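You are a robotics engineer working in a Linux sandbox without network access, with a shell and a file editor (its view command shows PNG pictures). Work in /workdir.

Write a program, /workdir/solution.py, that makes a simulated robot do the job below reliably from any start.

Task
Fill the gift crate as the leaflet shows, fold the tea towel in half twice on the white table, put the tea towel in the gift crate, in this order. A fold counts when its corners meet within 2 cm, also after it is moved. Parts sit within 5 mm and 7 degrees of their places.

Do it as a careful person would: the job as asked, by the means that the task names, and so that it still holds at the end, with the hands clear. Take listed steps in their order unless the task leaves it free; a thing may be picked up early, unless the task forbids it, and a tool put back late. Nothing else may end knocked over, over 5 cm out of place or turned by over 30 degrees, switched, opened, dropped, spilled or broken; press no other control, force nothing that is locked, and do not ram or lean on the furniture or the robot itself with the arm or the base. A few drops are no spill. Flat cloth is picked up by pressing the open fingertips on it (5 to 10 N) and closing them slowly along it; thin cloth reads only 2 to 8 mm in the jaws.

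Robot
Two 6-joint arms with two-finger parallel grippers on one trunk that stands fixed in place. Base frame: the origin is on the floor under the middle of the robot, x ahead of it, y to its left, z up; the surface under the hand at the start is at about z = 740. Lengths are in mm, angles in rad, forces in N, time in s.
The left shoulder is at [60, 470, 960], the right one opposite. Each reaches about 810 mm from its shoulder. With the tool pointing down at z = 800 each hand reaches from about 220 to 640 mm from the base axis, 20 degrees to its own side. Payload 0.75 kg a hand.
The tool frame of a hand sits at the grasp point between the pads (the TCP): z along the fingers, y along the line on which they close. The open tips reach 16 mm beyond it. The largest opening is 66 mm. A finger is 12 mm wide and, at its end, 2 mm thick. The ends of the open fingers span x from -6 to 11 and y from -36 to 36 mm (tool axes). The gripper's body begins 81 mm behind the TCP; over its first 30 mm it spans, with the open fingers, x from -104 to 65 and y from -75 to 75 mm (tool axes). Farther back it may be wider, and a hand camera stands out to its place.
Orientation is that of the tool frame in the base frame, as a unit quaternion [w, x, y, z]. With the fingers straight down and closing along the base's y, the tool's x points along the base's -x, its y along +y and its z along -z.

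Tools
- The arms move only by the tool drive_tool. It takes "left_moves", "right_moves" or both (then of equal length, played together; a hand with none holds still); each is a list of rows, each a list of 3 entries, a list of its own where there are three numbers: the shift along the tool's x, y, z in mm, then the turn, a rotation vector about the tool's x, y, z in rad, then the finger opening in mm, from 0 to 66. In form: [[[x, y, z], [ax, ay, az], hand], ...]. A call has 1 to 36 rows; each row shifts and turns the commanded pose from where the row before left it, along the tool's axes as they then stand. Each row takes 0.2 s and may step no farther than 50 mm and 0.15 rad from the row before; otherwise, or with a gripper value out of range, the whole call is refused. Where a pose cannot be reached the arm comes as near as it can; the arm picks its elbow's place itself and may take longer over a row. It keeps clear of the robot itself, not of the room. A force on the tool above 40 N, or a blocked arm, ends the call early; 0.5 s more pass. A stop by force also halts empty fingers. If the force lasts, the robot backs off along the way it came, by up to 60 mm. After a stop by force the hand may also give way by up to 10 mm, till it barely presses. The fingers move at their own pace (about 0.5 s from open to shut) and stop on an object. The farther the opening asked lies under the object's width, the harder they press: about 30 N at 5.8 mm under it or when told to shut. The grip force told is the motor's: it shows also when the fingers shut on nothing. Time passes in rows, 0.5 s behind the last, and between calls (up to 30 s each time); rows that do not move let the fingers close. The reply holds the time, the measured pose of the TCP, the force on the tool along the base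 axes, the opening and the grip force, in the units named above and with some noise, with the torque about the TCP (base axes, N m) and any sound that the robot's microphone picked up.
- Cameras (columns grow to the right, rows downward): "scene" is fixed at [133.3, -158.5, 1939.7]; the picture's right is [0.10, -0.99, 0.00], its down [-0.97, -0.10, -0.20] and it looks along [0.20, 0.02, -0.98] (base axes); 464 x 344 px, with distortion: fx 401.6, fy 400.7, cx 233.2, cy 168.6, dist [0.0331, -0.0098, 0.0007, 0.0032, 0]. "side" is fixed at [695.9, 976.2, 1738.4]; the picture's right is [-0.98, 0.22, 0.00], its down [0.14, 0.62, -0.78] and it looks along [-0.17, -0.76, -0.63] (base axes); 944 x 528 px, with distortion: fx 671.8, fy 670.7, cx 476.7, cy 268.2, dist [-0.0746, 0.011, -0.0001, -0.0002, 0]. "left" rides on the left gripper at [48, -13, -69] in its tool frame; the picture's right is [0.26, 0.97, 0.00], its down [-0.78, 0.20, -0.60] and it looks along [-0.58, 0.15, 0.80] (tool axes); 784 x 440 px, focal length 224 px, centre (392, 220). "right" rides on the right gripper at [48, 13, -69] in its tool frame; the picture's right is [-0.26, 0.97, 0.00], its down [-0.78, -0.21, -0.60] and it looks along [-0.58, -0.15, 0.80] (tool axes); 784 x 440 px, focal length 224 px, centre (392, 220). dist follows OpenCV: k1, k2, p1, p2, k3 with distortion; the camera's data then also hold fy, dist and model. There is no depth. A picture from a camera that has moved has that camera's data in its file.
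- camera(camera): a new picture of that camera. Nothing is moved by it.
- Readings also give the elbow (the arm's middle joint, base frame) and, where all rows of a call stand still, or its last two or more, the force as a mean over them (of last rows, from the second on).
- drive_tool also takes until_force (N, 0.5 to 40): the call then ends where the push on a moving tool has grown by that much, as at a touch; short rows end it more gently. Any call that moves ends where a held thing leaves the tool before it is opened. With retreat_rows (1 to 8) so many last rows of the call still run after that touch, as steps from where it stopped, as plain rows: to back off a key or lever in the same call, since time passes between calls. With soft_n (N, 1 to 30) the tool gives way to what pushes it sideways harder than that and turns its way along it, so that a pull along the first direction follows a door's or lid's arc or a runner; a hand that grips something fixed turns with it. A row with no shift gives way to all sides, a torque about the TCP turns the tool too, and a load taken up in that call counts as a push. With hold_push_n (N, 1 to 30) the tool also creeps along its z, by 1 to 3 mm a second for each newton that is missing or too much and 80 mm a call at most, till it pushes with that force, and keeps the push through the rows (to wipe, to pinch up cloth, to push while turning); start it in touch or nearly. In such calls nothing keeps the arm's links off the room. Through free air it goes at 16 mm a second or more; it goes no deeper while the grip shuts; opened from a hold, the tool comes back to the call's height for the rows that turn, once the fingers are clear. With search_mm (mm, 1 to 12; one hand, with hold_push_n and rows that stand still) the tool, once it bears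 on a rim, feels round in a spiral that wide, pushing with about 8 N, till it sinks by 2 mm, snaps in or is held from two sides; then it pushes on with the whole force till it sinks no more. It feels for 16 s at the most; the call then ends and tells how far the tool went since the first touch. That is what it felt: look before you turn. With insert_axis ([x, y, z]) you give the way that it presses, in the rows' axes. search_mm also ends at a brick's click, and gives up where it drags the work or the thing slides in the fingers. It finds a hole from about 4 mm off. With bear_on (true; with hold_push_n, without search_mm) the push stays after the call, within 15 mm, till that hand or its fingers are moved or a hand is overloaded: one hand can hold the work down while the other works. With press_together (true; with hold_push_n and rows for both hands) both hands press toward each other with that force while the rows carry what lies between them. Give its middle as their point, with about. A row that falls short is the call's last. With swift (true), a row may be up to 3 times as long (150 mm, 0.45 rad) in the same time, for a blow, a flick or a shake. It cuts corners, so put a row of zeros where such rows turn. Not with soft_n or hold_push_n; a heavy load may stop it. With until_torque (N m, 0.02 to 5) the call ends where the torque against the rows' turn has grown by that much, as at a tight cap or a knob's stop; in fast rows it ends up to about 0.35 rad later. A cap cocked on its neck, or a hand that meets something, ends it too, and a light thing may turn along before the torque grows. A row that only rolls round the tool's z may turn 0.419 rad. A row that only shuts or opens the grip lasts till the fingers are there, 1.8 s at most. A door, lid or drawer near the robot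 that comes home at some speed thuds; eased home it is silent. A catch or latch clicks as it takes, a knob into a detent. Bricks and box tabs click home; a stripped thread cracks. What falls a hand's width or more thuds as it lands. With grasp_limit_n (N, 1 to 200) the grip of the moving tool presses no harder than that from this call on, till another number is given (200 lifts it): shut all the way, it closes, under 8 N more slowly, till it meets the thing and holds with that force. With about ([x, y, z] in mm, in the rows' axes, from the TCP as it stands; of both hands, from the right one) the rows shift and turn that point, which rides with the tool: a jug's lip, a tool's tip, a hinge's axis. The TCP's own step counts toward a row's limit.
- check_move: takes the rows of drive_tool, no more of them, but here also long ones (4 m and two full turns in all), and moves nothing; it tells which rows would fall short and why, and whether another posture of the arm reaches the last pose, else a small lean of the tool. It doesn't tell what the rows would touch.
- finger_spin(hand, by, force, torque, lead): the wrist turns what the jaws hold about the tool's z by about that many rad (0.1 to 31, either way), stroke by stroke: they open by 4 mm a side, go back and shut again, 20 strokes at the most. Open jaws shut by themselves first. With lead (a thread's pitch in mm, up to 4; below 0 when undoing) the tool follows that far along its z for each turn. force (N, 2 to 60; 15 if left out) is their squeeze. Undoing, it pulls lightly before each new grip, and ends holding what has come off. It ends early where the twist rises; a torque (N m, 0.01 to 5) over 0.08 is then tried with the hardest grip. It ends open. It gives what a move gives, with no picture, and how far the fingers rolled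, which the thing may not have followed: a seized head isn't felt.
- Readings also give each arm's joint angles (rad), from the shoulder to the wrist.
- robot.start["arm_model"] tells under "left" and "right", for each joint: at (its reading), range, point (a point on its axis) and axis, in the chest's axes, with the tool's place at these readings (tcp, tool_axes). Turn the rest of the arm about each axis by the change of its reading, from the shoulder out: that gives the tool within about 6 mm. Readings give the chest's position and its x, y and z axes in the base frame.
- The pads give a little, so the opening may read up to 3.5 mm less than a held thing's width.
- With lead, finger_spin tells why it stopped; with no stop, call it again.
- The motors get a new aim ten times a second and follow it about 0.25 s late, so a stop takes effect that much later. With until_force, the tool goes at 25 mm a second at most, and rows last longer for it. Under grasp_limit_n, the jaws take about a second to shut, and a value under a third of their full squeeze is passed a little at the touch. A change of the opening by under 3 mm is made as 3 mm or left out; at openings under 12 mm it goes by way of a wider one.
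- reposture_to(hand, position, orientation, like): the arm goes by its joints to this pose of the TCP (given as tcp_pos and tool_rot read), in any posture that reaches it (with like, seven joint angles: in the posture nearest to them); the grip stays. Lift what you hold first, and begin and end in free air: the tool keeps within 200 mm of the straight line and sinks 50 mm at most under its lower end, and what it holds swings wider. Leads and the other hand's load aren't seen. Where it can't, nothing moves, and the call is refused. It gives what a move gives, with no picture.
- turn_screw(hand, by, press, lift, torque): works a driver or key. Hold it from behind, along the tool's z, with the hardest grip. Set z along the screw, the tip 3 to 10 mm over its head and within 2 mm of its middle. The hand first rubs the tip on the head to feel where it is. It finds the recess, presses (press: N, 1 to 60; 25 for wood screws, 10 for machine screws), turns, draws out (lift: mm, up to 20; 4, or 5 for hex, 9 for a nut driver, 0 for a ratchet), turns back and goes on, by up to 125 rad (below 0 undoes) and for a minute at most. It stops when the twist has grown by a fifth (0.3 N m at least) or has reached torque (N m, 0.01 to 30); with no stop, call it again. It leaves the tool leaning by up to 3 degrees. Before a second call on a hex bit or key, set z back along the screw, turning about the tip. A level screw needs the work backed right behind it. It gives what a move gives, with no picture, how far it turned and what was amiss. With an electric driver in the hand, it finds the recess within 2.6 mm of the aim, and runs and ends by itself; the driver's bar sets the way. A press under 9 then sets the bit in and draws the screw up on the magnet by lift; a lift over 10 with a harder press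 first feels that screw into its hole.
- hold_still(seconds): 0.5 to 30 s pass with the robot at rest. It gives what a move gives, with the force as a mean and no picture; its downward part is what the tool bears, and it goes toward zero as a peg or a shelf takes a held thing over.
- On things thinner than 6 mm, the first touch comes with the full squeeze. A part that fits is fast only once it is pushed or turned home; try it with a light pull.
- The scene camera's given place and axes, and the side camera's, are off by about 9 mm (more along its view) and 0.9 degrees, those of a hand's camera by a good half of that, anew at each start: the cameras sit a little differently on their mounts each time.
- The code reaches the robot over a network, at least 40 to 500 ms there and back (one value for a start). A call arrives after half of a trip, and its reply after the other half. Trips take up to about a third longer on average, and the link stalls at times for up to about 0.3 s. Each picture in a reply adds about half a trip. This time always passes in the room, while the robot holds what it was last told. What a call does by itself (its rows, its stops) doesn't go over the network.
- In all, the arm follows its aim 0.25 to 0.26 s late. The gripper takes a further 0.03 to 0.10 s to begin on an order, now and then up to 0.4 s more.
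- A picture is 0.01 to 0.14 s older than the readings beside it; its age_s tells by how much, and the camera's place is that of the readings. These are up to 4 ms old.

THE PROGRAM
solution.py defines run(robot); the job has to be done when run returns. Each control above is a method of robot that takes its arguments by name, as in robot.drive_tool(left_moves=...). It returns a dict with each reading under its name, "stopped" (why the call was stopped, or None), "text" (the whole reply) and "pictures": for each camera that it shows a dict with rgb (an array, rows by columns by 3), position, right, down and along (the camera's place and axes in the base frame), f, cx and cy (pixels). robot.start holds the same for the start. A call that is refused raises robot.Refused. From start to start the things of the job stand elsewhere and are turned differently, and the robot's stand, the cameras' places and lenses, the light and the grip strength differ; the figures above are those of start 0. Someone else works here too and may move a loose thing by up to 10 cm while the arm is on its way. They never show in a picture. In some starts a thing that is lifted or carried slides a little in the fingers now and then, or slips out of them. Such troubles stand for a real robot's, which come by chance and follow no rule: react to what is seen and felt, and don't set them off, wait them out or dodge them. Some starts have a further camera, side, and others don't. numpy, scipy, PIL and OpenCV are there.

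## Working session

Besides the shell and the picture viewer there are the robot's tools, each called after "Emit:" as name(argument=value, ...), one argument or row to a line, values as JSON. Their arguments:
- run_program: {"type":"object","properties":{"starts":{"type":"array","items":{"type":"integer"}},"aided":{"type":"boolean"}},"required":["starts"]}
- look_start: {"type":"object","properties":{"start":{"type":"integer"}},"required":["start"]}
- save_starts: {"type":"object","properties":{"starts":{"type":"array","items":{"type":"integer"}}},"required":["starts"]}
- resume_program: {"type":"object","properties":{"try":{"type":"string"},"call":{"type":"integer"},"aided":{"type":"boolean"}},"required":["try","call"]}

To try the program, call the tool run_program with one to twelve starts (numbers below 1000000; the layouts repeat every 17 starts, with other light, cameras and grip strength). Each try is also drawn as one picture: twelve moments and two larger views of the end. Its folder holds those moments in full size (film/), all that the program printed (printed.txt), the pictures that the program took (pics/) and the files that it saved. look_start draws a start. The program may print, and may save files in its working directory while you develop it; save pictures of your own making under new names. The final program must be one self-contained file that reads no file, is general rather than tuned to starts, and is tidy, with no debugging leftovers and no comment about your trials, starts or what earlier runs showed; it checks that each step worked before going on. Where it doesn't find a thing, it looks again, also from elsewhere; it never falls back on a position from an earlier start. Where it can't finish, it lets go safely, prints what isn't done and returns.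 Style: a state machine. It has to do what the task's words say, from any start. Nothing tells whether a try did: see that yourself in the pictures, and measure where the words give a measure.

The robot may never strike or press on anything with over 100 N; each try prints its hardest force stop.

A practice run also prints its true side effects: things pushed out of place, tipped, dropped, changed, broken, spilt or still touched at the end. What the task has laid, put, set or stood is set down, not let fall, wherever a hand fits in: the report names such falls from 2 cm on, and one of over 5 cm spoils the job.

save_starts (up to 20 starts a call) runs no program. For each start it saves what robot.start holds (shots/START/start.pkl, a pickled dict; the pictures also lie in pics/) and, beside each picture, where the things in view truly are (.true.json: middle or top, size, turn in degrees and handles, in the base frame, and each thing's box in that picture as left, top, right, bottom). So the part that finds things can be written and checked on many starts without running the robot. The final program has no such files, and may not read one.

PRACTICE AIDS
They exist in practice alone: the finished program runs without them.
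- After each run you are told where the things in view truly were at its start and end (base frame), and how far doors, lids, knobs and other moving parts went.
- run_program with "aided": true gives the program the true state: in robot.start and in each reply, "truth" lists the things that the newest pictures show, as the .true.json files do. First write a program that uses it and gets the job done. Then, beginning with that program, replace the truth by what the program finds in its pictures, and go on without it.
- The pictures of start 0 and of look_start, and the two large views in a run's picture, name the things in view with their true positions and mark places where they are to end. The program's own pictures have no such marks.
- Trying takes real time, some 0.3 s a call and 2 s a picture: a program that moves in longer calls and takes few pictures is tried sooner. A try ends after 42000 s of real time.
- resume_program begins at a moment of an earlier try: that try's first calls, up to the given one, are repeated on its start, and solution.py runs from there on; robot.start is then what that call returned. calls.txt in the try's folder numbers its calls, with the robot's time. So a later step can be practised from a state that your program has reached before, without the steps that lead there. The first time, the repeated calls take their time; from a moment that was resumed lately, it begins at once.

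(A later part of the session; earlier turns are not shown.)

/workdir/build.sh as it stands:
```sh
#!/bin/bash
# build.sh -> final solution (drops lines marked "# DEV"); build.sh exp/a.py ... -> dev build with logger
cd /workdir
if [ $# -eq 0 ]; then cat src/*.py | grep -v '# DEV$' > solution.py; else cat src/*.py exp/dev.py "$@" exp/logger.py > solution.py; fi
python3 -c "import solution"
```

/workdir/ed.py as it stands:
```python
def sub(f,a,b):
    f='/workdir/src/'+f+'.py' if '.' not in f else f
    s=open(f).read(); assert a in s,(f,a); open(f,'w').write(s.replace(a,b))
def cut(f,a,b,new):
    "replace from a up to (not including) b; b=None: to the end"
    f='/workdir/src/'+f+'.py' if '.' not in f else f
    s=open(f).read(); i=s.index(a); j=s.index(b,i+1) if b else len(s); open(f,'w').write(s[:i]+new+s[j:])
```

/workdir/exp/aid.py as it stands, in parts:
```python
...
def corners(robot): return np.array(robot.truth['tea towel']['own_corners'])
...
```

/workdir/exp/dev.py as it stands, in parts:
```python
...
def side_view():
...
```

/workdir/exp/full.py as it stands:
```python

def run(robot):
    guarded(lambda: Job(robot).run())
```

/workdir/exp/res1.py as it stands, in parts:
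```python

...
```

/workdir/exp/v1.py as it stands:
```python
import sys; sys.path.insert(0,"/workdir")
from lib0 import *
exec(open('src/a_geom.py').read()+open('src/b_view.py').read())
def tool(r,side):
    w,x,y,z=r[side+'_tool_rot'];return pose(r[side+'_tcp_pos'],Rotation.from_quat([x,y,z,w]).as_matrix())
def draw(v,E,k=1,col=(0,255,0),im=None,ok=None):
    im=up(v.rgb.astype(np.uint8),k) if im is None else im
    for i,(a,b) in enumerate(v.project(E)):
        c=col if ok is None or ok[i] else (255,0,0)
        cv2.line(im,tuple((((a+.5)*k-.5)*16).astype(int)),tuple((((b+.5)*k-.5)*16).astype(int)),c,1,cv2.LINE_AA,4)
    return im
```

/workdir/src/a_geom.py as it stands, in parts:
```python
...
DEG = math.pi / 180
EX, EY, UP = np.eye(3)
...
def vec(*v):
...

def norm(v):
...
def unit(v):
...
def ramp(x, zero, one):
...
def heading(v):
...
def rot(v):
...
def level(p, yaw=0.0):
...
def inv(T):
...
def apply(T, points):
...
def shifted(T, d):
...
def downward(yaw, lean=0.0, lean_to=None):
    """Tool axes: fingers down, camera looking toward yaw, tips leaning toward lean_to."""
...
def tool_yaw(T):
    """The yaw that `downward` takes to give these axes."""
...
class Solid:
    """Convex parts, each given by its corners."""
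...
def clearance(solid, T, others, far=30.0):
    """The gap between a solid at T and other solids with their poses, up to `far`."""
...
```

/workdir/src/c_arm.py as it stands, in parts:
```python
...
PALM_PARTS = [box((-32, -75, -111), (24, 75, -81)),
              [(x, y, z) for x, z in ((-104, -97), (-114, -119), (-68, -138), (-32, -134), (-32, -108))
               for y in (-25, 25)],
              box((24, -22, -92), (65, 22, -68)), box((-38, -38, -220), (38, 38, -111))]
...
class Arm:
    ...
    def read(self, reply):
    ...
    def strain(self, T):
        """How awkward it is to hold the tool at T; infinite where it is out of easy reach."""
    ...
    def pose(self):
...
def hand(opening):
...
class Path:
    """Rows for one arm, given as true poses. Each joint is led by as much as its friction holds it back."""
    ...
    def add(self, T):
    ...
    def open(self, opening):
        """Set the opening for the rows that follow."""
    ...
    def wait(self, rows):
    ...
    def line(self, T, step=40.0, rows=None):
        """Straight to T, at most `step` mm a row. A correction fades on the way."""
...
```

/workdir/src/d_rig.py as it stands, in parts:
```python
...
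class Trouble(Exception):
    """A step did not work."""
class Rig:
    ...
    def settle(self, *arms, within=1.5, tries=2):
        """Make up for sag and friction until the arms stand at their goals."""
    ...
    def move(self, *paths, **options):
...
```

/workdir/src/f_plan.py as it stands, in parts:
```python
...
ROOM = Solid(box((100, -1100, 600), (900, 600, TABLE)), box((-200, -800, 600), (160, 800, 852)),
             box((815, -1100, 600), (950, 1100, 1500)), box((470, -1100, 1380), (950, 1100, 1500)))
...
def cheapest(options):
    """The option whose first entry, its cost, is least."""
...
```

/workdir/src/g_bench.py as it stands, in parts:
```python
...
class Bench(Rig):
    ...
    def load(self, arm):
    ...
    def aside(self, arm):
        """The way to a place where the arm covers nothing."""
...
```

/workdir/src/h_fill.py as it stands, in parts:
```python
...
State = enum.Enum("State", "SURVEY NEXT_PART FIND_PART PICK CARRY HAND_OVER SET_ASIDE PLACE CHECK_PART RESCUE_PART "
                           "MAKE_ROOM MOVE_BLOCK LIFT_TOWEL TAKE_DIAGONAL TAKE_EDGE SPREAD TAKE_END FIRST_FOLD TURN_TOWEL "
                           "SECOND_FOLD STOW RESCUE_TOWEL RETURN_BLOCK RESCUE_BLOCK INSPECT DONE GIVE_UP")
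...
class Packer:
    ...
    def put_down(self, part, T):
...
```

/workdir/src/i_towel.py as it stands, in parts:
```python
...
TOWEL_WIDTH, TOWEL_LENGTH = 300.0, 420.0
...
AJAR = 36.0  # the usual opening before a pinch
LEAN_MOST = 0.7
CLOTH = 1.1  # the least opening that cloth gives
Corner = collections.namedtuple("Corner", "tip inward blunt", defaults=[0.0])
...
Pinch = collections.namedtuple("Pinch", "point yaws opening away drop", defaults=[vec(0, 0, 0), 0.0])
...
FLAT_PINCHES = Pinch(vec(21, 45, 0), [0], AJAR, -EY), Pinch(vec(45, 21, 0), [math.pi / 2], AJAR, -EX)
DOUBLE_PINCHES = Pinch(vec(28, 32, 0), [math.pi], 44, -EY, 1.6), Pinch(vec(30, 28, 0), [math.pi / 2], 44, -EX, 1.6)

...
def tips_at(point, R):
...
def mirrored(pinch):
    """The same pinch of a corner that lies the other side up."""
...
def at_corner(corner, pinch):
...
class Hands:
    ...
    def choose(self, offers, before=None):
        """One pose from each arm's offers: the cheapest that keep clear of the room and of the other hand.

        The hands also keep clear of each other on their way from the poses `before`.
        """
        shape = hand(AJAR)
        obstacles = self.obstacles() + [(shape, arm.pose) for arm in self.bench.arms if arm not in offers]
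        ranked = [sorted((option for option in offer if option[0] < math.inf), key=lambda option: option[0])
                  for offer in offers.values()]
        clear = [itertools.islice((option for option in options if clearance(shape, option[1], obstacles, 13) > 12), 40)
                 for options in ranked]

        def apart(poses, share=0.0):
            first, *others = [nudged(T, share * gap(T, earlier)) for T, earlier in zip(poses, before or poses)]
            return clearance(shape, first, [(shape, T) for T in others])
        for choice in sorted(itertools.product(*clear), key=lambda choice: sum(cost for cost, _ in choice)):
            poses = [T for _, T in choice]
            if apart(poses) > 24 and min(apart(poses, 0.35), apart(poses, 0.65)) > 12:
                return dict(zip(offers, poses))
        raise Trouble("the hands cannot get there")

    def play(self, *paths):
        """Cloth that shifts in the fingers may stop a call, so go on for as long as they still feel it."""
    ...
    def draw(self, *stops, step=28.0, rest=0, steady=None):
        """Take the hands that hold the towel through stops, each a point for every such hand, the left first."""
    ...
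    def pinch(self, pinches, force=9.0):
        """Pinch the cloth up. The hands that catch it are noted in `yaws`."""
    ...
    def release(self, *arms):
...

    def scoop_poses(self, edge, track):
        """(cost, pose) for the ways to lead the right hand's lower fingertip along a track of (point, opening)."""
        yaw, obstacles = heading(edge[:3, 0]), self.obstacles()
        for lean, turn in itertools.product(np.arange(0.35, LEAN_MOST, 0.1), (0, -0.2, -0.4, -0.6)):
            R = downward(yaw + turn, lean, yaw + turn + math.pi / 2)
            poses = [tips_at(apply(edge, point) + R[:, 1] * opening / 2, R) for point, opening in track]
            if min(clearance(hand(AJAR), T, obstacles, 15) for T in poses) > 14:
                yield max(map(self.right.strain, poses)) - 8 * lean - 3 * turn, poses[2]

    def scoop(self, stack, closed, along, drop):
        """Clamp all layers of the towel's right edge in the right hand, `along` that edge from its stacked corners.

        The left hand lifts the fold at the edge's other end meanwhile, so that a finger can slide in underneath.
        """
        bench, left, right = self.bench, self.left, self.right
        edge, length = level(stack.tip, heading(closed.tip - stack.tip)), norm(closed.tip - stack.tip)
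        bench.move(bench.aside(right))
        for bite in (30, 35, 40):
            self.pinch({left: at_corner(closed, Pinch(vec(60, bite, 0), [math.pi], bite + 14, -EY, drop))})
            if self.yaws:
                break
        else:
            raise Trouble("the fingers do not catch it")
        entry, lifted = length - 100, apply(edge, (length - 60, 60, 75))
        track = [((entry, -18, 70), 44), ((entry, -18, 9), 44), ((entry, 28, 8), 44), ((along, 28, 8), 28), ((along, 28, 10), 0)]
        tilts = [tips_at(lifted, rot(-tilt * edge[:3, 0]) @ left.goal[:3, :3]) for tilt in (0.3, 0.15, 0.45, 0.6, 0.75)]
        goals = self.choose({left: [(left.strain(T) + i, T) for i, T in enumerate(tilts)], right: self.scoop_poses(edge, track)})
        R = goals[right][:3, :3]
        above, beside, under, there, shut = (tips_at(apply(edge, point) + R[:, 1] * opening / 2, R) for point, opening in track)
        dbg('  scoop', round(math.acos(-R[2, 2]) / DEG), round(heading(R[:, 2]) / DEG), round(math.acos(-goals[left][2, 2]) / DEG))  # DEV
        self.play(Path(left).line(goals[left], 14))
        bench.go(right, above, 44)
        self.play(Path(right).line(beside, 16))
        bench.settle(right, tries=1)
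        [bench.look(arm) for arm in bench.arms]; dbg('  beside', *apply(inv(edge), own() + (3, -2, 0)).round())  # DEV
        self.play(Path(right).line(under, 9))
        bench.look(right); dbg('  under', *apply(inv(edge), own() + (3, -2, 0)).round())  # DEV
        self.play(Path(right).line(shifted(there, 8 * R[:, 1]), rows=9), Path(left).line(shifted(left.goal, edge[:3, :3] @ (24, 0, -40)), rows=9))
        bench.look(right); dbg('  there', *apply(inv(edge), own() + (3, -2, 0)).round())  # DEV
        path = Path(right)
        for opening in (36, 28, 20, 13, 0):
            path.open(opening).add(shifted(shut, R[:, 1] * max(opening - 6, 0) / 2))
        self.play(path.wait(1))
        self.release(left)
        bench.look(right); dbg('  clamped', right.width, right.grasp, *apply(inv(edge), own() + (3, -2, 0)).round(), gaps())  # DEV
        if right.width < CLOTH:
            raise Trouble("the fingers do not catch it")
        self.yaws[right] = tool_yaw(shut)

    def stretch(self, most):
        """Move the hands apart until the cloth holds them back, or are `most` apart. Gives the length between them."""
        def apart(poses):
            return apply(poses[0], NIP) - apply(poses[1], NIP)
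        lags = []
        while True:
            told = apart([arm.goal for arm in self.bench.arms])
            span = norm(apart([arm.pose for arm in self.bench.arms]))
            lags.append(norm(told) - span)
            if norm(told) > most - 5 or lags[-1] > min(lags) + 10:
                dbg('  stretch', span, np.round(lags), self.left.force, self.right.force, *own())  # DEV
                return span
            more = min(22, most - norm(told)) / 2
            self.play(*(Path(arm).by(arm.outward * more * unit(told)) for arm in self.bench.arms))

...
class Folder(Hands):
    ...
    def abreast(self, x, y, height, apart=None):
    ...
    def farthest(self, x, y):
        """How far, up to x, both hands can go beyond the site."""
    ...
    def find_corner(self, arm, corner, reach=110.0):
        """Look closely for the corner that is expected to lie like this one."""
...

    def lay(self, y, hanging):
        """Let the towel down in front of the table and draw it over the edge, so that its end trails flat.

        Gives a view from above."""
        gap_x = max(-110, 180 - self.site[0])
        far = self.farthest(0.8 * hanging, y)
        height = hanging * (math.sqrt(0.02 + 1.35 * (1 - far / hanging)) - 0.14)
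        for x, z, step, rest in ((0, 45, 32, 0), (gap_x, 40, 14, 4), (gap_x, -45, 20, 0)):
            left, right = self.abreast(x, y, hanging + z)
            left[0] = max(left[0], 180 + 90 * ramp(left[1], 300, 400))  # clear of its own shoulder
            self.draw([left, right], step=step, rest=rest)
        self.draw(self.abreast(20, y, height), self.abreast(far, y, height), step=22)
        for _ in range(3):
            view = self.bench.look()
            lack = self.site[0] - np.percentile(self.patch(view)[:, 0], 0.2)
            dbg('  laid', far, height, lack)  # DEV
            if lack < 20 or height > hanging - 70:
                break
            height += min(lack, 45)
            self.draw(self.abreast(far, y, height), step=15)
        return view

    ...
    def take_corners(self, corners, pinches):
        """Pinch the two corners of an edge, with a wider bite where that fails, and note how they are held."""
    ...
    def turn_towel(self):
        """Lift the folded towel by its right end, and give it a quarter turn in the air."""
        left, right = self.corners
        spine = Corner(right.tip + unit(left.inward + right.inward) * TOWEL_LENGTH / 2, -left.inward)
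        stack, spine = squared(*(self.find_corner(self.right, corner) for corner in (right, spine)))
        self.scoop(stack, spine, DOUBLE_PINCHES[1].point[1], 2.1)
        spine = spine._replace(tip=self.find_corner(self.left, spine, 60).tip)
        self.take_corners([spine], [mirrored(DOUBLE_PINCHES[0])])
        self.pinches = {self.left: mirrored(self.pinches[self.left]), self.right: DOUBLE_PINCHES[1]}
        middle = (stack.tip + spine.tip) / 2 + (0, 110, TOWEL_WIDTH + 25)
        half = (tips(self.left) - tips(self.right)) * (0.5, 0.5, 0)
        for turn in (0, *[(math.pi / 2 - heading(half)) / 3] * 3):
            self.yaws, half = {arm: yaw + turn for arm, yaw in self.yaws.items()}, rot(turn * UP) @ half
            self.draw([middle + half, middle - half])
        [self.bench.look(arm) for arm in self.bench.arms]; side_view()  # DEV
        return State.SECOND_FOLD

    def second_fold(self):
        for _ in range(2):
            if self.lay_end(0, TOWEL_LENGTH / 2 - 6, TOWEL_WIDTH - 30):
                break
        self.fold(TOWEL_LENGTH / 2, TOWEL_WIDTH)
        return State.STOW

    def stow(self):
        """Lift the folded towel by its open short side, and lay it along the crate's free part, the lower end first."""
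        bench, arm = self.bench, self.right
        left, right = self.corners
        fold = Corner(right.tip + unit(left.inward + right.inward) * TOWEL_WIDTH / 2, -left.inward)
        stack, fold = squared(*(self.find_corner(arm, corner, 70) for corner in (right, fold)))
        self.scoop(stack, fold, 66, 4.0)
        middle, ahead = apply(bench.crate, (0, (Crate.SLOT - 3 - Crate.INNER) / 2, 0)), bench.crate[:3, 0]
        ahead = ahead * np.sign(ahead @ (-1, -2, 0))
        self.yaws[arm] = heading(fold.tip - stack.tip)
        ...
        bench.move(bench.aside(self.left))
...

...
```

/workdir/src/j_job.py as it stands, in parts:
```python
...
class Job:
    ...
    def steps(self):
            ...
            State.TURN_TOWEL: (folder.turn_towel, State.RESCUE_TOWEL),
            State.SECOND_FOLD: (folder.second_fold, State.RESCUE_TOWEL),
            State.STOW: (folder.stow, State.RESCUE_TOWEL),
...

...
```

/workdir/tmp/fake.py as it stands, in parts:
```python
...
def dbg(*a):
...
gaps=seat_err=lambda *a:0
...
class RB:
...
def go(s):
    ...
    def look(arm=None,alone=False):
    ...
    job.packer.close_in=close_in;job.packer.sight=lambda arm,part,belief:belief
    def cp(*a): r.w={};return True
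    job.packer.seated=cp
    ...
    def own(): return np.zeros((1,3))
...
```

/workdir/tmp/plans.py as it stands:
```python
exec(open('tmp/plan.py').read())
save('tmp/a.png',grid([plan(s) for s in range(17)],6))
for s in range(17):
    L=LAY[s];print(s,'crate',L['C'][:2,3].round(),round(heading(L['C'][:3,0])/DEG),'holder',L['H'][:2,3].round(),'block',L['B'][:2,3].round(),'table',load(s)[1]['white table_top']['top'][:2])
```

```bash
cd /workdir; cat > tmp/sc.py <<'E'
exec(open('exp/v2.py').read())
st,_=load(0);L,Rr=Arm('left',st),Arm('right',st)
for sx,sy,length in ((260,-50,210),(310,-50,210),(310,60,210),(260,0,150),(310,110,150)):
  edge=level((sx,sy,740),0)
  for lean in (0.65,0.8):
    R=downward(0,lean,math.pi/2)
    under=tips_at(apply(edge,(length-100,28,8))+R[:,1]*22,R)
    out=[]
    for (bx,iy,z) in ((60,60,75),(45,60,85),(45,45,85),(45,45,110),(30,45,85)):
      o=[]
      for tl in (0.6,0.8,1.0,1.2):
        T=tips_at(apply(edge,(length-bx,iy,z)),downward(-math.pi/2,tl))
        o.append('%d/%.0f'%(clearance(hand(4),T,[(hand(44),under)],60),min(99,L.strain(T))))
      out.append(' '.join(o))
    print(sx,sy,length,lean,round(min(99,Rr.strain(under)),1),' | '.join(out))
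E
python3 tmp/sc.py
```

```text
260 -50 210 0.65 0.5 5/0 7/0 9/1 10/1 | 10/0 12/0 15/1 18/1 | 3/0 7/0 10/1 10/1 | -1/0 4/0 8/1 11/1 | 7/0 12/0 19/1 19/1
260 -50 210 0.8 0.7 13/0 14/0 14/1 15/1 | 21/0 23/0 25/1 24/1 | 11/0 13/0 16/1 19/1 | 14/0 15/0 17/1 17/1 | 19/0 22/0 22/1 23/1
310 -50 210 0.65 0.2 5/0 7/0 9/1 10/1 | 10/0 12/0 15/1 18/1 | 3/1 7/0 10/1 10/1 | -1/1 4/0 8/1 11/1 | 7/1 12/1 19/1 19/1
310 -50 210 0.8 0.4 13/0 14/0 14/1 15/1 | 21/0 23/0 25/1 24/1 | 11/1 13/0 16/1 19/1 | 14/1 15/0 17/1 17/1 | 19/1 22/1 22/1 23/1
310 60 210 0.65 1.8 5/0 7/0 9/1 10/1 | 10/0 12/0 15/1 18/1 | 3/0 7/0 10/1 10/1 | -1/0 4/0 8/1 11/1 | 7/0 12/0 19/1 19/1
310 60 210 0.8 1.1 13/0 14/0 14/1 15/1 | 21/0 23/0 25/1 24/1 | 11/0 13/0 16/1 19/1 | 14/0 15/0 17/1 17/1 | 19/0 22/0 22/1 23/1
260 0 150 0.65 0.9 5/0 7/1 9/1 10/2 | 10/0 12/1 15/1 18/1 | 3/0 7/1 10/1 10/2 | -1/0 4/1 8/1 11/1 | 7/0 12/1 19/1 19/1
260 0 150 0.8 1.2 13/0 14/1 14/1 15/2 | 21/0 23/1 25/1 24/1 | 11/0 13/1 16/1 19/2 | 14/0 15/1 17/1 17/1 | 19/0 22/1 22/1 23/1
310 110 150 0.65 2.1 5/0 7/1 9/1 10/1 | 10/0 12/1 15/1 18/1 | 3/0 7/1 10/1 10/1 | -1/0 4/1 8/1 11/1 | 7/0 12/1 19/1 19/1
310 110 150 0.8 1.3 13/0 14/1 14/1 15/1 | 21/0 23/1 25/1 24/1 | 11/0 13/1 16/1 19/1 | 14/0 15/1 17/1 17/1 | 19/0 22/1 22/1 23/1
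```

```bash
cd /workdir; cat > tmp/sc.py <<'E'
exec(open('exp/v2.py').read())
st,_=load(0);L,Rr=Arm('left',st),Arm('right',st)
for sx,sy,length in ((260,-50,210),(310,60,210),(260,0,150)):
  edge=level((sx,sy,740),0)
  lift=.4*length;hx=length-30-.4*lift
  for lean in (0.6,0.8):
   for phi in (0.7,1.0,1.3):
    R=downward(0,lean,math.pi/2)@rot(-phi*UP)
    under=tips_at(apply(edge,(hx-25,28,10))+R[:,1]*25,R)
    out=[]
    for iy in (50,65,80):
      o=[]
      for tl in (0.6,0.8,1.0):
        T=tips_at(apply(edge,(hx,iy,lift)),downward(-math.pi/2,tl))
        o.append('%d/%.0f'%(clearance(hand(4),T,[(hand(50),under)],60),min(99,L.strain(T))))
      out.append(' '.join(o))
    print(sx,sy,length,lean,phi,R[:,1].round(2),round(min(99,Rr.strain(under)),1),round(clearance(Solid(*PALM_PARTS),under,[(ROOM,pose())],60)),' | '.join(out))
E
python3 tmp/sc.py; python3 - <<'E'
import sys;sys.path.insert(0,'/workdir')
from lib0 import load
print([(round(load(s)[1]['white table_top']['top'][0]-310),round(load(s)[1]['white table_top']['top'][1]+445)) for s in range(17)])
E
python3 tmp/plans.py
```

```text
260 -50 210 0.6 0.7 [-0.64  0.63  0.43] 0.5 60 6/0 19/0 22/1 | 16/0 26/0 28/1 | 23/0 34/0 36/1
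260 -50 210 0.6 1.0 [-0.84  0.45  0.31] 0.5 54 4/0 16/0 27/1 | 13/0 26/0 37/1 | 24/0 33/0 45/1
260 -50 210 0.6 1.3 [-0.96  0.22  0.15] 0.6 49 4/0 16/0 20/1 | 14/0 25/0 37/1 | 26/0 37/0 47/1
260 -50 210 0.8 0.7 [-0.64  0.53  0.55] 0.8 43 26/0 28/0 28/1 | 34/0 37/0 36/1 | 40/0 39/0 37/1
260 -50 210 0.8 1.0 [-0.84  0.38  0.39] 0.8 36 28/0 34/0 36/1 | 29/0 43/0 45/1 | 34/0 55/0 54/1
260 -50 210 0.8 1.3 [-0.96  0.19  0.19] 1.0 30 30/0 36/0 38/1 | 34/0 46/0 48/1 | 45/0 57/0 58/1
310 60 210 0.6 0.7 [-0.64  0.63  0.43] 2.0 60 6/0 19/0 22/1 | 16/0 26/0 28/1 | 23/0 34/0 36/1
310 60 210 0.6 1.0 [-0.84  0.45  0.31] 1.6 54 4/0 16/0 27/1 | 13/0 26/0 37/1 | 24/0 33/0 45/1
310 60 210 0.6 1.3 [-0.96  0.22  0.15] 1.3 49 4/0 16/0 20/1 | 14/0 25/0 37/1 | 26/0 37/0 47/1
310 60 210 0.8 0.7 [-0.64  0.53  0.55] 1.0 43 26/0 28/0 28/1 | 34/0 37/0 36/1 | 40/0 39/0 37/1
310 60 210 0.8 1.0 [-0.84  0.38  0.39] 0.8 36 28/0 34/0 36/1 | 29/0 43/0 45/1 | 34/0 55/0 54/1
310 60 210 0.8 1.3 [-0.96  0.19  0.19] 0.7 30 30/0 36/0 38/1 | 34/0 46/0 48/1 | 45/0 57/0 58/1
260 0 150 0.6 0.7 [-0.64  0.63  0.43] 0.7 60 13/0 17/1 23/1 | 19/1 26/1 30/1 | 22/1 35/1 37/1
260 0 150 0.6 1.0 [-0.84  0.45  0.31] 0.8 54 3/0 16/1 24/1 | 10/1 19/1 34/1 | 16/1 24/1 44/1
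260 0 150 0.6 1.3 [-0.96  0.22  0.15] 0.9 49 6/0 13/1 14/1 | 10/1 21/1 24/1 | 13/1 30/1 35/1
260 0 150 0.8 0.7 [-0.64  0.53  0.55] 1.2 43 23/0 28/1 28/1 | 32/1 35/1 38/1 | 39/1 42/1 42/1
260 0 150 0.8 1.0 [-0.84  0.38  0.39] 1.3 36 15/0 29/1 33/1 | 18/1 39/1 45/1 | 26/1 49/1 56/1
260 0 150 0.8 1.3 [-0.96  0.19  0.19] 1.4 30 15/0 19/1 20/1 | 23/1 28/1 31/1 | 29/1 39/1 43/1
[(220, 345), (270, 495), (270, 395), (270, 495), (220, 445), (220, 445), (270, 495), (270, 395), (220, 445), (220, 445), (220, 445), (270, 445), (220, 445), (220, 445), (270, 395), (220, 445), (220, 395)]
0 crate [ 435. -477.] 89 holder [527. 138.] block [405. 265.] table [530.0, -100.0]
1 crate [ 430. -234.] -93 holder [592. 327.] block [413. 341.] table [580.0, 50.0]
2 crate [ 435. -332.] -92 holder [601. 223.] block [410. 299.] table [580.0, -50.0]
3 crate [ 482. -356.] -179 holder [709. 413.] block [405. 380.] table [580.0, 50.0]
4 crate [ 423. -270.] 93 holder [591. 346.] block [379. 354.] table [530.0, 0.0]
5 crate [ 410. -189.] -174 holder [590. 254.] block [413. 340.] table [530.0, 0.0]
6 crate [ 618. -385.] -56 holder [644. 424.] block [406. 348.] table [580.0, 50.0]
7 crate [ 444. -220.] -6 holder [626. 325.] block [461. 216.] table [580.0, -50.0]
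8 crate [ 439. -323.] -102 holder [609. 355.] block [429. 268.] table [530.0, 0.0]
9 crate [ 429. -357.] 98 holder [578. 374.] block [433. 318.] table [530.0, 0.0]
10 crate [ 416. -375.] 85 holder [607. 374.] block [442. 295.] table [530.0, 0.0]
11 crate [ 416. -197.] 88 holder [628. 282.] block [433. 356.] table [580.0, 0.0]
12 crate [ 420. -261.] 86 holder [538. 286.] block [370. 301.] table [530.0, 0.0]
13 crate [ 393. -295.] -89 holder [592. 292.] block [424. 367.] table [530.0, 0.0]
14 crate [ 438. -345.] -91 holder [628. 234.] block [473. 301.] table [580.0, -50.0]
15 crate [ 460. -175.] 10 holder [632. 363.] block [419. 278.] table [530.0, 0.0]
16 crate [ 399. -280.] -91 holder [588. 276.] block [413. 239.] table [530.0, -50.0]
```

View /workdir/tmp/a.png

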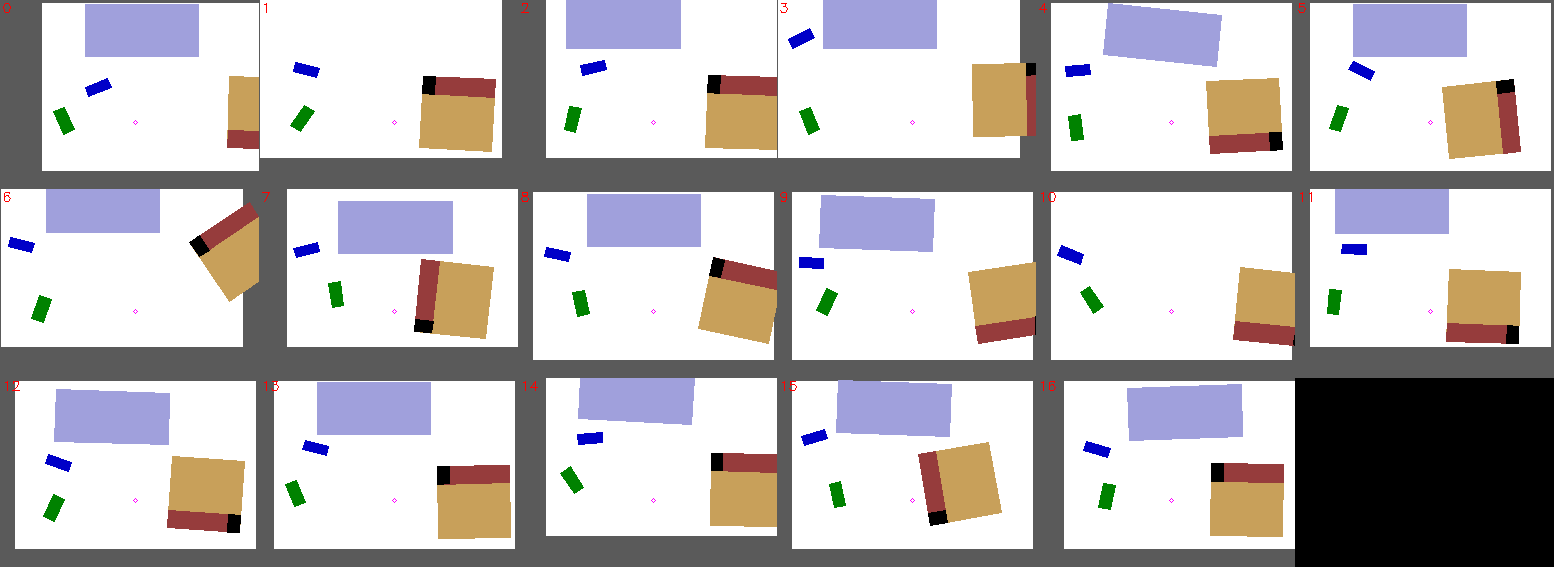

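```bash
cd /workdir; cat > tmp/e.py <<'E'
from ed import *
cut('i_towel','    def scoop_poses(','    def stretch(','''    def scoop(self, stack, closed, along, drop):
        """Clamp all layers of the towel's right edge in the right hand, `along` that edge from its stacked corners.

        The left hand lifts the fold at the edge's other end meanwhile, so that a finger can slide in underneath.
        """
        bench, left, right = self.bench, self.left, self.right
        edge, length = level(stack.tip, heading(closed.tip - stack.tip)), norm(closed.tip - stack.tip)
        bench.move(bench.aside(right))
        for bite in (30, 35, 40):
            self.pinch({left: at_corner(closed, Pinch(vec(52, bite, 0), [math.pi], bite + 14, -EY, drop))})
            if self.yaws:
                break
        else:
            raise Trouble("the fingers do not catch it")
        peak = vec(0.84 * length - 30, 64, 0.4 * length)
        # The way of the lower fingertip, each place with an opening and a roll that suits the cloth's slope there.
        track = [((peak[0] - 25, -20, 70), 50, 0.8), ((peak[0] - 25, -20, 10), 50, 0.8), ((peak[0] - 25, 30, 9), 50, 0.8),
                 ((along, 28, 8), 40, 0), ((along, 28, 10), 0, 0)]

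        def led(R):
            rolled = [R @ rot(-roll * UP) for _, _, roll in track]
            return [tips_at(apply(edge, point) + axes[:, 1] * opening / 2, axes) for (point, opening, _), axes in zip(track, rolled)]
        options, obstacles = [], self.obstacles()
        for lean, turn in itertools.product(np.arange(0.35, LEAN_MOST, 0.1), (0, -0.2, -0.4, -0.6)):
            poses = led(edge[:3, :3] @ downward(turn, lean, turn + math.pi / 2))
            if min(clearance(hand(AJAR), T, obstacles, 15) for T in poses) > 14:
                for tilt in (0.8, 0.6, 1.0, 1.2):
                    T = tips_at(apply(edge, peak), downward(self.yaws[left], tilt))
                    room = min(clearance(hand(4), T, [(hand(50), place)]) for place in poses[:3])
                    options.append((max(map(right.strain, poses)) + left.strain(T) - 8 * lean - 3 * turn + 9 * ramp(room, 26, 12), T, poses))
        cost, lifted, *poses = cheapest(options)
        if cost == math.inf:
            raise Trouble("the hands cannot get there")
        above, beside, under, there, shut = poses[0]
        dbg('  scoop', round(cost, 1), round(math.acos(-shut[2, 2]) / DEG), round(heading(shut[:3, 2]) / DEG), round(math.acos(-lifted[2, 2]) / DEG))  # DEV
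        self.play(Path(left).line(lifted, 14))
        bench.go(right, above, 50)
        self.play(Path(right).line(beside, 16))
        bench.settle(right, tries=1)
        [bench.look(arm) for arm in bench.arms]; side_view(); dbg('  beside', *apply(inv(edge), own() + (3, -2, 0)).round())  # DEV
        self.play(Path(right).line(under, 9))
        bench.look(right); dbg('  under', *apply(inv(edge), own() + (3, -2, 0)).round())  # DEV
        lowered = tips_at(apply(edge, (length - 34, 60, 28)), lifted[:3, :3])
        self.play(Path(right).line(shifted(there, 5 * there[:3, 1]), rows=10), Path(left).wait(3).line(lowered, rows=7))
        [bench.look(arm) for arm in bench.arms]; dbg('  there', *apply(inv(edge), own() + (3, -2, 0)).round())  # DEV
        path = Path(right)
        for opening in (40, 30, 21, 13, 0):
            path.open(opening).add(shifted(shut, shut[:3, 1] * max(opening - 6, 0) / 2))
        self.play(path.wait(1))
        self.release(left)
        [bench.look(arm) for arm in bench.arms]; dbg('  clamped', right.width, right.grasp, *apply(inv(edge), own() + (3, -2, 0)).round(), gaps())  # DEV
        if right.width < CLOTH:
            raise Trouble("the fingers do not catch it")
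        self.yaws[right] = tool_yaw(shut)

''')
sub('tmp/fake.py',"    def cp(*a): r.w={};return True","    pd=job.packer.put_down\n    def put_down(*a): pd(*a);r.w={}\n    job.packer.put_down=put_down\n    def cp(*a): r.w={};return True")
E
PYTHONPATH=. python3 tmp/e.py; ./build.sh exp/full.py; python3 tmp/fake.py -t -v 0 2>&1 | sed -n '/== TURN/,$p' | grep -v 'hit left.*\[\]\| off '
```

```text
   == TURN_TOWEL
     aim ('left', array([445.,   2., 744.]), -79, 28)
   HIT TURN_TOWEL -6 None
     pressed (2, 0.1, array([ -5.,   8., -20.]), 0) [0. 0. 0.]
     lifted [2] [0. 0. 0.]
     scoop -2.8 37 90 46
     beside [-262.   48. -740.]
     under [-262.   48. -740.]
     there [-262.   48. -740.]
     clamped 2 0.1 [-262.   48. -740.] 0
    [('turn_towel', 569), ('take_corners', 520), ('pinch', 188)]
   TROUBLE TURN_TOWEL the hands cannot get there
   == RESCUE_TOWEL
     drew [2] [300.  70. 785.] | [0. 0. 0.]
   == LIFT_TOWEL
     aim ('left', array([462.,  80., 743.]), -74, 21)
     pressed (2, 0.1, array([-2.,  2., -6.]), 0) [0. 0. 0.]
     lifted [2] [0. 0. 0.]
     drew [2] [359.  26. 960.] | [0. 0. 0.]
   == TAKE_DIAGONAL
     drew [2] [ 360.   50. 1336.] | [0. 0. 0.]
     lowest [390.  30. 956.] 6.153272664760022e-12 true [-390.  -30. -956.]
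     caught 2 [0. 0. 0.]
     drew [2, 2] [ 360.  230. 1070.] [ 360. -130. 1070.] | [0. 0. 0.]
     stretch 461.1395160225576 [ 0. -0.  0. -0.  0.  0.] [ 0.   0.8 -0.5] [0.  0.4 0.7] [0. 0. 0.]
   == TAKE_EDGE
     drew [2, 2] [ 270.  416. 1029.] [ 260.  -30. 1029.] | [0. 0. 0.]
     drew [2, 2] [ 270.  416. 1024.] [ 180.  -30. 1024.] | [0. 0. 0.]
     drew [2, 2] [270. 416. 939.] [180. -30. 939.] | [0. 0. 0.]
     drew [2, 2] [455. 416. 837.] [455. -30. 837.] | [0. 0. 0.]
     laid 195.2960330896164 97.28585975521435 -5.0
     drew [2, 2] [455. 275. 785.] [455. -30. 837.] | [0. 0. 0.]
     aim ('left', array([296., 147., 742.]), -113, 7)
     pressed (2, 0.1, array([-2.,  3., -7.]), 0) [0. 0. 0.]
     lifted [2] [0. 0. 0.]
     drew [2, 2] [ 360.  202. 1150.] [ 360.   -2. 1150.] | [0. 0. 0.]
     stretch 269.9999999999999 [ 0. -0.  0. -0.] [ 0.   0.8 -0.5] [0.  0.4 0.7] [0. 0. 0.]
   == SPREAD
     drew [2, 2] [ 260.  230. 1160.] [ 260.  -30. 1160.] | [0. 0. 0.]
     drew [2, 2] [ 180.  230. 1155.] [ 180.  -30. 1155.] | [0. 0. 0.]
     drew [2, 2] [ 180.  230. 1070.] [ 180.  -30. 1070.] | [0. 0. 0.]
     drew [2, 2] [560. 230. 889.] [560. -30. 889.] | [0. 0. 0.]
     laid 300.0 149.4436802675439 -5.0
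     drew [2, 2] [465. 230. 762.] [465. -30. 762.] | [0. 0. 0.]
   == TAKE_END
     aim ('left', array([310., 229., 742.]), -90, 7) ('right', array([310., -29., 743.]), 90, 14)
     pressed (2, 0.1, array([-3.,  1., -4.]), 0) (2, 0.1, array([-4., -4., -8.]), 1) [0. 0. 0.]
     lifted [2, 2] [0. 0. 0.]
     drew [2, 2] [ 340.  229. 1160.] [ 340.  -29. 1160.] | [0. 0. 0.]
   == SPREAD
     drew [2, 2] [ 260.  229. 1160.] [ 260.  -29. 1160.] | [0. 0. 0.]
     drew [2, 2] [ 180.  229. 1155.] [ 180.  -29. 1155.] | [0. 0. 0.]
     drew [2, 2] [ 180.  229. 1070.] [ 180.  -29. 1070.] | [0. 0. 0.]
     drew [2, 2] [560. 229. 889.] [560. -29. 889.] | [0. 0. 0.]
     laid 300.0 149.4436802675439 -5.0
   == FIRST_FOLD
     drew [2, 2] [355. 229. 795.] [355. -29. 795.] | [0. 0. 0.]
     aim ('left', array([328., 229., 742.]), -90, 7) ('right', array([328., -29., 743.]), 90, 14)
     aim ('left', array([310., 229., 742.]), -90, 7) ('right', array([310., -29., 743.]), 90, 14)
     opened [-0.  0. -0.  0.  0. -0.] [ 0. -0.  0. -0.  0. -0.] [0. 0. 0.] 0
   FOLDED [0. 0. 0.] 0
     sides [210.0, 300.0]
   == TURN_TOWEL
     aim ('left', array([445.,   2., 744.]), -79, 28)
   HIT TURN_TOWEL -6 None
     pressed (2, 0.1, array([ -5.,   8., -20.]), 0) [0. 0. 0.]
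     lifted [2] [0. 0. 0.]
     scoop -2.8 37 90 46
     beside [-262.   48. -740.]
     under [-262.   48. -740.]
     there [-262.   48. -740.]
     clamped 2 0.1 [-262.   48. -740.] 0
    [('turn_towel', 569), ('take_corners', 520), ('pinch', 188)]
   TROUBLE TURN_TOWEL the hands cannot get there
     drew [2] [300.  70. 785.] | [0. 0. 0.]
Stopped, because in step TURN_TOWEL the hands cannot get there. Not done: the towel is not folded and in the crate.
0 TURN_TOWEL sim 388 cpu 22
```

```bash
cd /workdir; cat > tmp/e.py <<'E'
from ed import *
sub('i_towel',"(0, -0.2, -0.4, -0.6)):\n            poses","turns):\n            poses")
sub('i_towel',"- 8 * lean - 3 * turn + 9","- 8 * lean + 5 * abs(turn - turns[0]) + 9")
sub('i_towel',"def scoop(self, stack, closed, along, drop):","def scoop(self, stack, closed, along, drop, turns):")
sub('i_towel',"""        self.play(path.wait(1))
        self.release(left)
""","""        self.play(path.wait(1))
""")
sub('i_towel',"self.yaws[right] = tool_yaw(shut)","self.yaws[right] = heading(edge[:3, 0])")
cut('i_towel',"        self.scoop(stack, spine,","    def second_fold",'''        self.scoop(stack, spine, DOUBLE_PINCHES[1].point[1], 2.1, (-0.4, -0.2, -0.6))
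        middle = (stack.tip + spine.tip) / 2 + (0, 110, TOWEL_WIDTH + 15)
        half = (spine.tip - stack.tip) * 0.34
        for turn in (0, *[(math.pi / 2 - heading(half)) / 3] * 3):
            self.yaws, half = {arm: yaw + turn for arm, yaw in self.yaws.items()}, rot(turn * UP) @ half
            self.draw([middle + half - 25 * UP, middle - half], steady=0.45)
        [self.bench.look(arm) for arm in self.bench.arms]; side_view()  # DEV
        return State.TAKE_SPINE

    def take_spine(self):
        """Set the held end down, so that the left hand can take it across its edge as the right one does."""
        self.span = TOWEL_LENGTH / 2 - 62
        far = self.farthest(230, 0)
        self.draw(*(np.add(self.abreast(x, 0, z), [lag, (0, 0, 0)]) for x, z, lag in
                    ((30, 300, (20, 0, -30)), (far - 60, 90, (-10, 0, -15)), (far, 20, (-22, 0, 0)))), step=22, steady=0.45)
        self.release(self.left)
        spine = self.find_corner(self.left, Corner(self.site + (far + 28, TOWEL_LENGTH / 2, 0), unit((-1, -1, 0))), 70)
        self.take_corners([spine._replace(inward=unit((-1, -1, 0)))], [mirrored(DOUBLE_PINCHES[0])])
        self.pinches = {self.left: mirrored(self.pinches[self.left]), self.right: DOUBLE_PINCHES[1]}
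        return State.SECOND_FOLD

''')
sub('i_towel',"        self.scoop(stack, fold, 66, 4.0)\n","        self.scoop(stack, fold, 60, 4.0, (0, -0.2, -0.4))\n        self.release(self.left)\n")
sub('j_job',"            State.SECOND_FOLD:","            State.TAKE_SPINE: (folder.take_spine, State.RESCUE_TOWEL),\n            State.SECOND_FOLD:")
E
PYTHONPATH=. python3 tmp/e.py; grep -n "TURN_TOWEL" src/h_fill.py; sed -i 's/TURN_TOWEL /TURN_TOWEL TAKE_SPINE /' src/h_fill.py; ./build.sh exp/full.py; python3 tmp/fake.py -t -v 0 2>&1 | sed -n '/== TURN/,/RESCUE/p' | grep -v 'hit left.*\[\]\| off ' | head -70
```

```text
8:                           "MAKE_ROOM MOVE_BLOCK LIFT_TOWEL TAKE_DIAGONAL TAKE_EDGE SPREAD TAKE_END FIRST_FOLD TURN_TOWEL "
   == TURN_TOWEL
     aim ('left', array([445.,   2., 744.]), -79, 28)
   HIT TURN_TOWEL -6 None
     pressed (2, 0.1, array([ -5.,   8., -20.]), 0) [0. 0. 0.]
     lifted [2] [0. 0. 0.]
     scoop -1.0 37 79 34
     beside [-262.   48. -740.]
     under [-262.   48. -740.]
     there [-262.   48. -740.]
     clamped 2 0.1 [-262.   48. -740.] 0
     drew [2, 2] [ 441.   60. 1030.] [ 299.   60. 1055.] | [0. 0. 0.]
     drew [2, 2] [ 432.   96. 1030.] [ 308.   24. 1055.] | [0. 0. 0.]
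     drew [2, 2] [ 406.  122. 1030.] [ 334.   -2. 1055.] | [0. 0. 0.]
     drew [2, 2] [ 370.  131. 1030.] [ 370.  -11. 1055.] | [0. 0. 0.]
   == TAKE_SPINE
     drew [2, 2] [468. 174. 760.] [490.  26. 760.] | [0. 0. 0.]
     aim ('left', array([486., 282., 743.]), 90, 7)
     pressed (2, 0.1, array([ -5.,   3., -14.]), 0) [0. 0. 0.]
     lifted [2] [0. 0. 0.]
   == SECOND_FOLD
     drew [2, 2] [ 260.  228. 1055.] [ 260.  -28. 1055.] | [0. 0. 0.]
     drew [2, 2] [ 180.  228. 1050.] [ 180.  -28. 1050.] | [0. 0. 0.]
     drew [2, 2] [180. 228. 965.] [180. -28. 965.] | [0. 0. 0.]
     drew [2, 2] [476. 228. 848.] [476. -28. 848.] | [0. 0. 0.]
     laid 216.0 107.5994497926316 -5.0
     drew [2, 2] [355. 228. 795.] [355. -28. 795.] | [0. 0. 0.]
     aim ('left', array([315., 174., 743.]), 90, 7) ('right', array([313.,  26., 744.]), 90, 21)
     aim ('left', array([297., 174., 743.]), 90, 7) ('right', array([295.,  26., 744.]), 90, 21)
     opened [ 0. -0.  0. -0. -0.  0.] [ 0.  0.  0.  0. -0.  0.] [0. 0. 0.] 0
   FOLDED [0. 0. 0.] 0
     sides [150.0, 204.0]
   == STOW
     aim ('left', array([385.,  50., 744.]), -90, 7)
   HIT STOW -5 None
     pressed (2, 0.1, array([ -4.,   7., -17.]), 0) [0. 0. 0.]
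     lifted [2] [0. 0. 0.]
     scoop -2.9 37 90 57
     beside [-262.    0. -740.]
     under [-262.    0. -740.]
     there [-262.    0. -740.]
     clamped 2 0.1 [-262.    0. -740.] 0
     drew [2] [ 325.  116. 1070.] | [0. 0. 0.]
     route left [65, 69, 32, 13, 11]
     drew [2] [ 466. -398.  990.] | [0. 0. 0.]
     drew [2] [ 464. -563.  764.] | [0. 0. 0.]
   STOWED [ 469.  443. -740.] 0
   == INSPECT
   inspect 1 [ 469.34  443.26 -740.  ] [ 469.34  443.26 -740.  ] [0, 0, 0, 0, 0, 0, 0]
   == RETURN_BLOCK
   block to [405. 265. 740.]
   pick block left [ 3. -0.  8.]/30/w44
     closed 44 [ 0.  0. -0.  0. -0. -0.]
The crate is filled, and the folded towel lies in it.
0 DONE sim 320 cpu 13
```

```bash
cd /workdir; cat > tmp/e.py <<'E'
from ed import *
sub('i_towel',"(far + 28, TOWEL_LENGTH / 2, 0)","(far + 28, TOWEL_LENGTH / 4, 0)")
sub('i_towel',"Pinch(vec(28, 32, 0), [math.pi], 44, -EY, 1.6)","Pinch(vec(34, 32, 0), [0], 44, -EY, 1.6)")
E
PYTHONPATH=. python3 tmp/e.py; ./build.sh exp/full.py; python3 tmp/fake.py -t -v 0 2>&1 | sed -n '/== TAKE_SPINE/,/STOW/p' | grep -v 'hit left.*\[\]\| off ' | head -40; ./build.sh exp/res1.py
```

```text
   == TAKE_SPINE
     drew [2, 2] [468. 174. 760.] [490.  26. 760.] | [0. 0. 0.]
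    [('take_spine', 583), ('take_corners', 519), ('pinch', 188)]
   TROUBLE TAKE_SPINE the hands cannot get there
   == RESCUE_TOWEL
     drew [2] [300.  70. 785.] | [0. 0. 0.]
   == LIFT_TOWEL
     aim ('left', array([462.,  80., 743.]), -74, 21)
     pressed (2, 0.1, array([-2.,  2., -6.]), 0) [0. 0. 0.]
     lifted [2] [0. 0. 0.]
     drew [2] [359.  26. 960.] | [0. 0. 0.]
   == TAKE_DIAGONAL
     drew [2] [ 360.   50. 1336.] | [0. 0. 0.]
     lowest [390.  30. 956.] 6.153272664760022e-12 true [-390.  -30. -956.]
     caught 2 [0. 0. 0.]
     drew [2, 2] [ 360.  230. 1070.] [ 360. -130. 1070.] | [0. 0. 0.]
     stretch 461.1395160225576 [ 0. -0.  0. -0.  0.  0.] [ 0.   0.8 -0.5] [0.  0.4 0.7] [0. 0. 0.]
   == TAKE_EDGE
     drew [2, 2] [ 270.  416. 1029.] [ 260.  -30. 1029.] | [0. 0. 0.]
     drew [2, 2] [ 270.  416. 1024.] [ 180.  -30. 1024.] | [0. 0. 0.]
     drew [2, 2] [270. 416. 939.] [180. -30. 939.] | [0. 0. 0.]
     drew [2, 2] [455. 416. 837.] [455. -30. 837.] | [0. 0. 0.]
     laid 195.2960330896164 97.28585975521435 -5.0
     drew [2, 2] [455. 275. 785.] [455. -30. 837.] | [0. 0. 0.]
     aim ('left', array([296., 147., 742.]), -113, 7)
     pressed (2, 0.1, array([-2.,  3., -7.]), 0) [0. 0. 0.]
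     lifted [2] [0. 0. 0.]
     drew [2, 2] [ 360.  202. 1150.] [ 360.   -2. 1150.] | [0. 0. 0.]
     stretch 269.9999999999999 [ 0. -0.  0. -0.] [ 0.   0.8 -0.5] [0.  0.4 0.7] [0. 0. 0.]
   == SPREAD
     drew [2, 2] [ 260.  230. 1160.] [ 260.  -30. 1160.] | [0. 0. 0.]
     drew [2, 2] [ 180.  230. 1155.] [ 180.  -30. 1155.] | [0. 0. 0.]
     drew [2, 2] [ 180.  230. 1070.] [ 180.  -30. 1070.] | [0. 0. 0.]
     drew [2, 2] [560. 230. 889.] [560. -30. 889.] | [0. 0. 0.]
     laid 300.0 149.4436802675439 -5.0
     drew [2, 2] [465. 230. 762.] [465. -30. 762.] | [0. 0. 0.]
   == TAKE_END
     aim ('left', array([310., 229., 742.]), -90, 7) ('right', array([310., -29., 743.]), 90, 14)
     pressed (2, 0.1, array([-3.,  1., -4.]), 0) (2, 0.1, array([-4., -4., -8.]), 1) [0. 0. 0.]
     lifted [2, 2] [0. 0. 0.]
```

```bash
cd /workdir; cat > tmp/e.py <<'E'
from ed import *
cut('i_towel',"    def lay(self","        self.draw(self.abreast(20, y, height)",'''    def let_down(self, y, hanging):
        """Let the end of the towel down in front of the table."""
        gap_x = max(-110, 180 - self.site[0])
        for x, z, step, rest in ((0, 45, 32, 0), (gap_x, 40, 14, 4), (gap_x, -45, 20, 0)):
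            left, right = self.abreast(x, y, hanging + z)
            left[0] = max(left[0], 180 + 90 * ramp(left[1], 300, 400))  # clear of its own shoulder
            self.draw([left, right], step=step, rest=rest)

    def lay(self, y, hanging):
        """Draw the towel over the table's edge, so that its end trails flat. Gives a view from above."""
        far = self.farthest(0.8 * hanging, y)
        height = hanging * (math.sqrt(0.02 + 1.35 * (1 - far / hanging)) - 0.14)
        self.let_down(y, hanging)
''')
cut('i_towel',"        self.span = TOWEL_LENGTH / 2 - 62","        self.release(self.left)\n        spine",'''        self.span, far = TOWEL_LENGTH / 2 - 62, 150
        self.let_down(0, TOWEL_WIDTH - 40)
        self.draw(self.abreast(20, 0, 130), np.subtract(self.abreast(far, 0, 20), [22 * EX, 0 * EX]), step=22, steady=0.45)
''')
E
PYTHONPATH=. python3 tmp/e.py; ./build.sh exp/full.py; python3 tmp/fake.py -t -v 0 2>&1 | sed -n '/== TAKE_SPINE/,/STOW\|RESCUE/p' | grep -v 'hit left.*\[\]\| off ' | head -24; ./build.sh exp/res1.py
```

```text
   == TAKE_SPINE
     drew [2, 2] [ 260.  174. 1045.] [ 260.   26. 1045.] | [0. 0. 0.]
     drew [2, 2] [ 180.  174. 1040.] [ 180.   26. 1040.] | [0. 0. 0.]
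     drew [2, 2] [180. 174. 955.] [180.  26. 955.] | [0. 0. 0.]
     drew [2, 2] [388. 174. 760.] [410.  26. 760.] | [0. 0. 0.]
     aim ('left', array([406., 171., 743.]), -90, 7)
     hit left 4 5 -2 [429. 165. 815.] [10]
     hit left 0 3 -4 [429. 165. 803.] [10]
     hit left 1 3 -6 [429. 165. 791.] [10]
     hit left 2 3 -2 [429. 165. 780.] [10]
   HIT TAKE_SPINE -6 None
     pressed (2, 0.1, array([ -3.,   4., -13.]), 0) [0. 0. 0.]
     hit left 5 7 -2 [406. 165. 780.] [10]
     hit left 6 7 -6 [406. 165. 790.] [10]
   HIT TAKE_SPINE -6 None
     lifted [2] [0. 0. 0.]
   == SECOND_FOLD
     drew [2, 2] [ 260.  173. 1055.] [ 260.   27. 1055.] | [0. 0. 0.]
     drew [2, 2] [ 180.  173. 1050.] [ 180.   27. 1050.] | [0. 0. 0.]
     drew [2, 2] [180. 173. 965.] [180.  27. 965.] | [0. 0. 0.]
     drew [2, 2] [476. 173. 848.] [476.  27. 848.] | [0. 0. 0.]
     laid 216.0 107.5994497926316 -5.0
     drew [2, 2] [355. 173. 795.] [355.  27. 795.] | [0. 0. 0.]
     aim ('left', array([315., 168., 744.]), -90, 28) ('right', array([313.,  26., 744.]), 90, 21)
```

```bash
cd /workdir; cat > tmp/e.py <<'E'
from ed import *
sub('i_towel',"[(shape, arm.pose) for arm in self.bench.arms if arm not in offers]","[(shape, shifted(arm.pose, -sink * UP))\n                                        for arm in self.bench.arms if arm not in offers for sink in (0, 30, 60)]")
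E
PYTHONPATH=. python3 tmp/e.py; ./build.sh exp/full.py; python3 tmp/fake.py -t -v 0 2>&1 | sed -n '/== TAKE_SPINE/,/INSP\|RESCUE/p' | grep 'aim\|HIT\|TROU\|==\|\[1' | head -24; ./build.sh exp/res1.py
```

```text
   == TAKE_SPINE
     drew [2, 2] [180. 174. 955.] [180.  26. 955.] | [0. 0. 0.]
     aim ('left', array([406., 171., 744.]), -90, 21)
   == SECOND_FOLD
     drew [2, 2] [180. 173. 965.] [180.  27. 965.] | [0. 0. 0.]
     aim ('left', array([315., 168., 744.]), -90, 28) ('right', array([313.,  26., 744.]), 90, 21)
     aim ('left', array([297., 168., 744.]), -101, 28) ('right', array([295.,  26., 744.]), 79, 21)
     sides [150.0, 204.0]
   == STOW
     aim ('left', array([385.,  50., 744.]), -90, 7)
   HIT STOW -5 None
   == INSPECT
```

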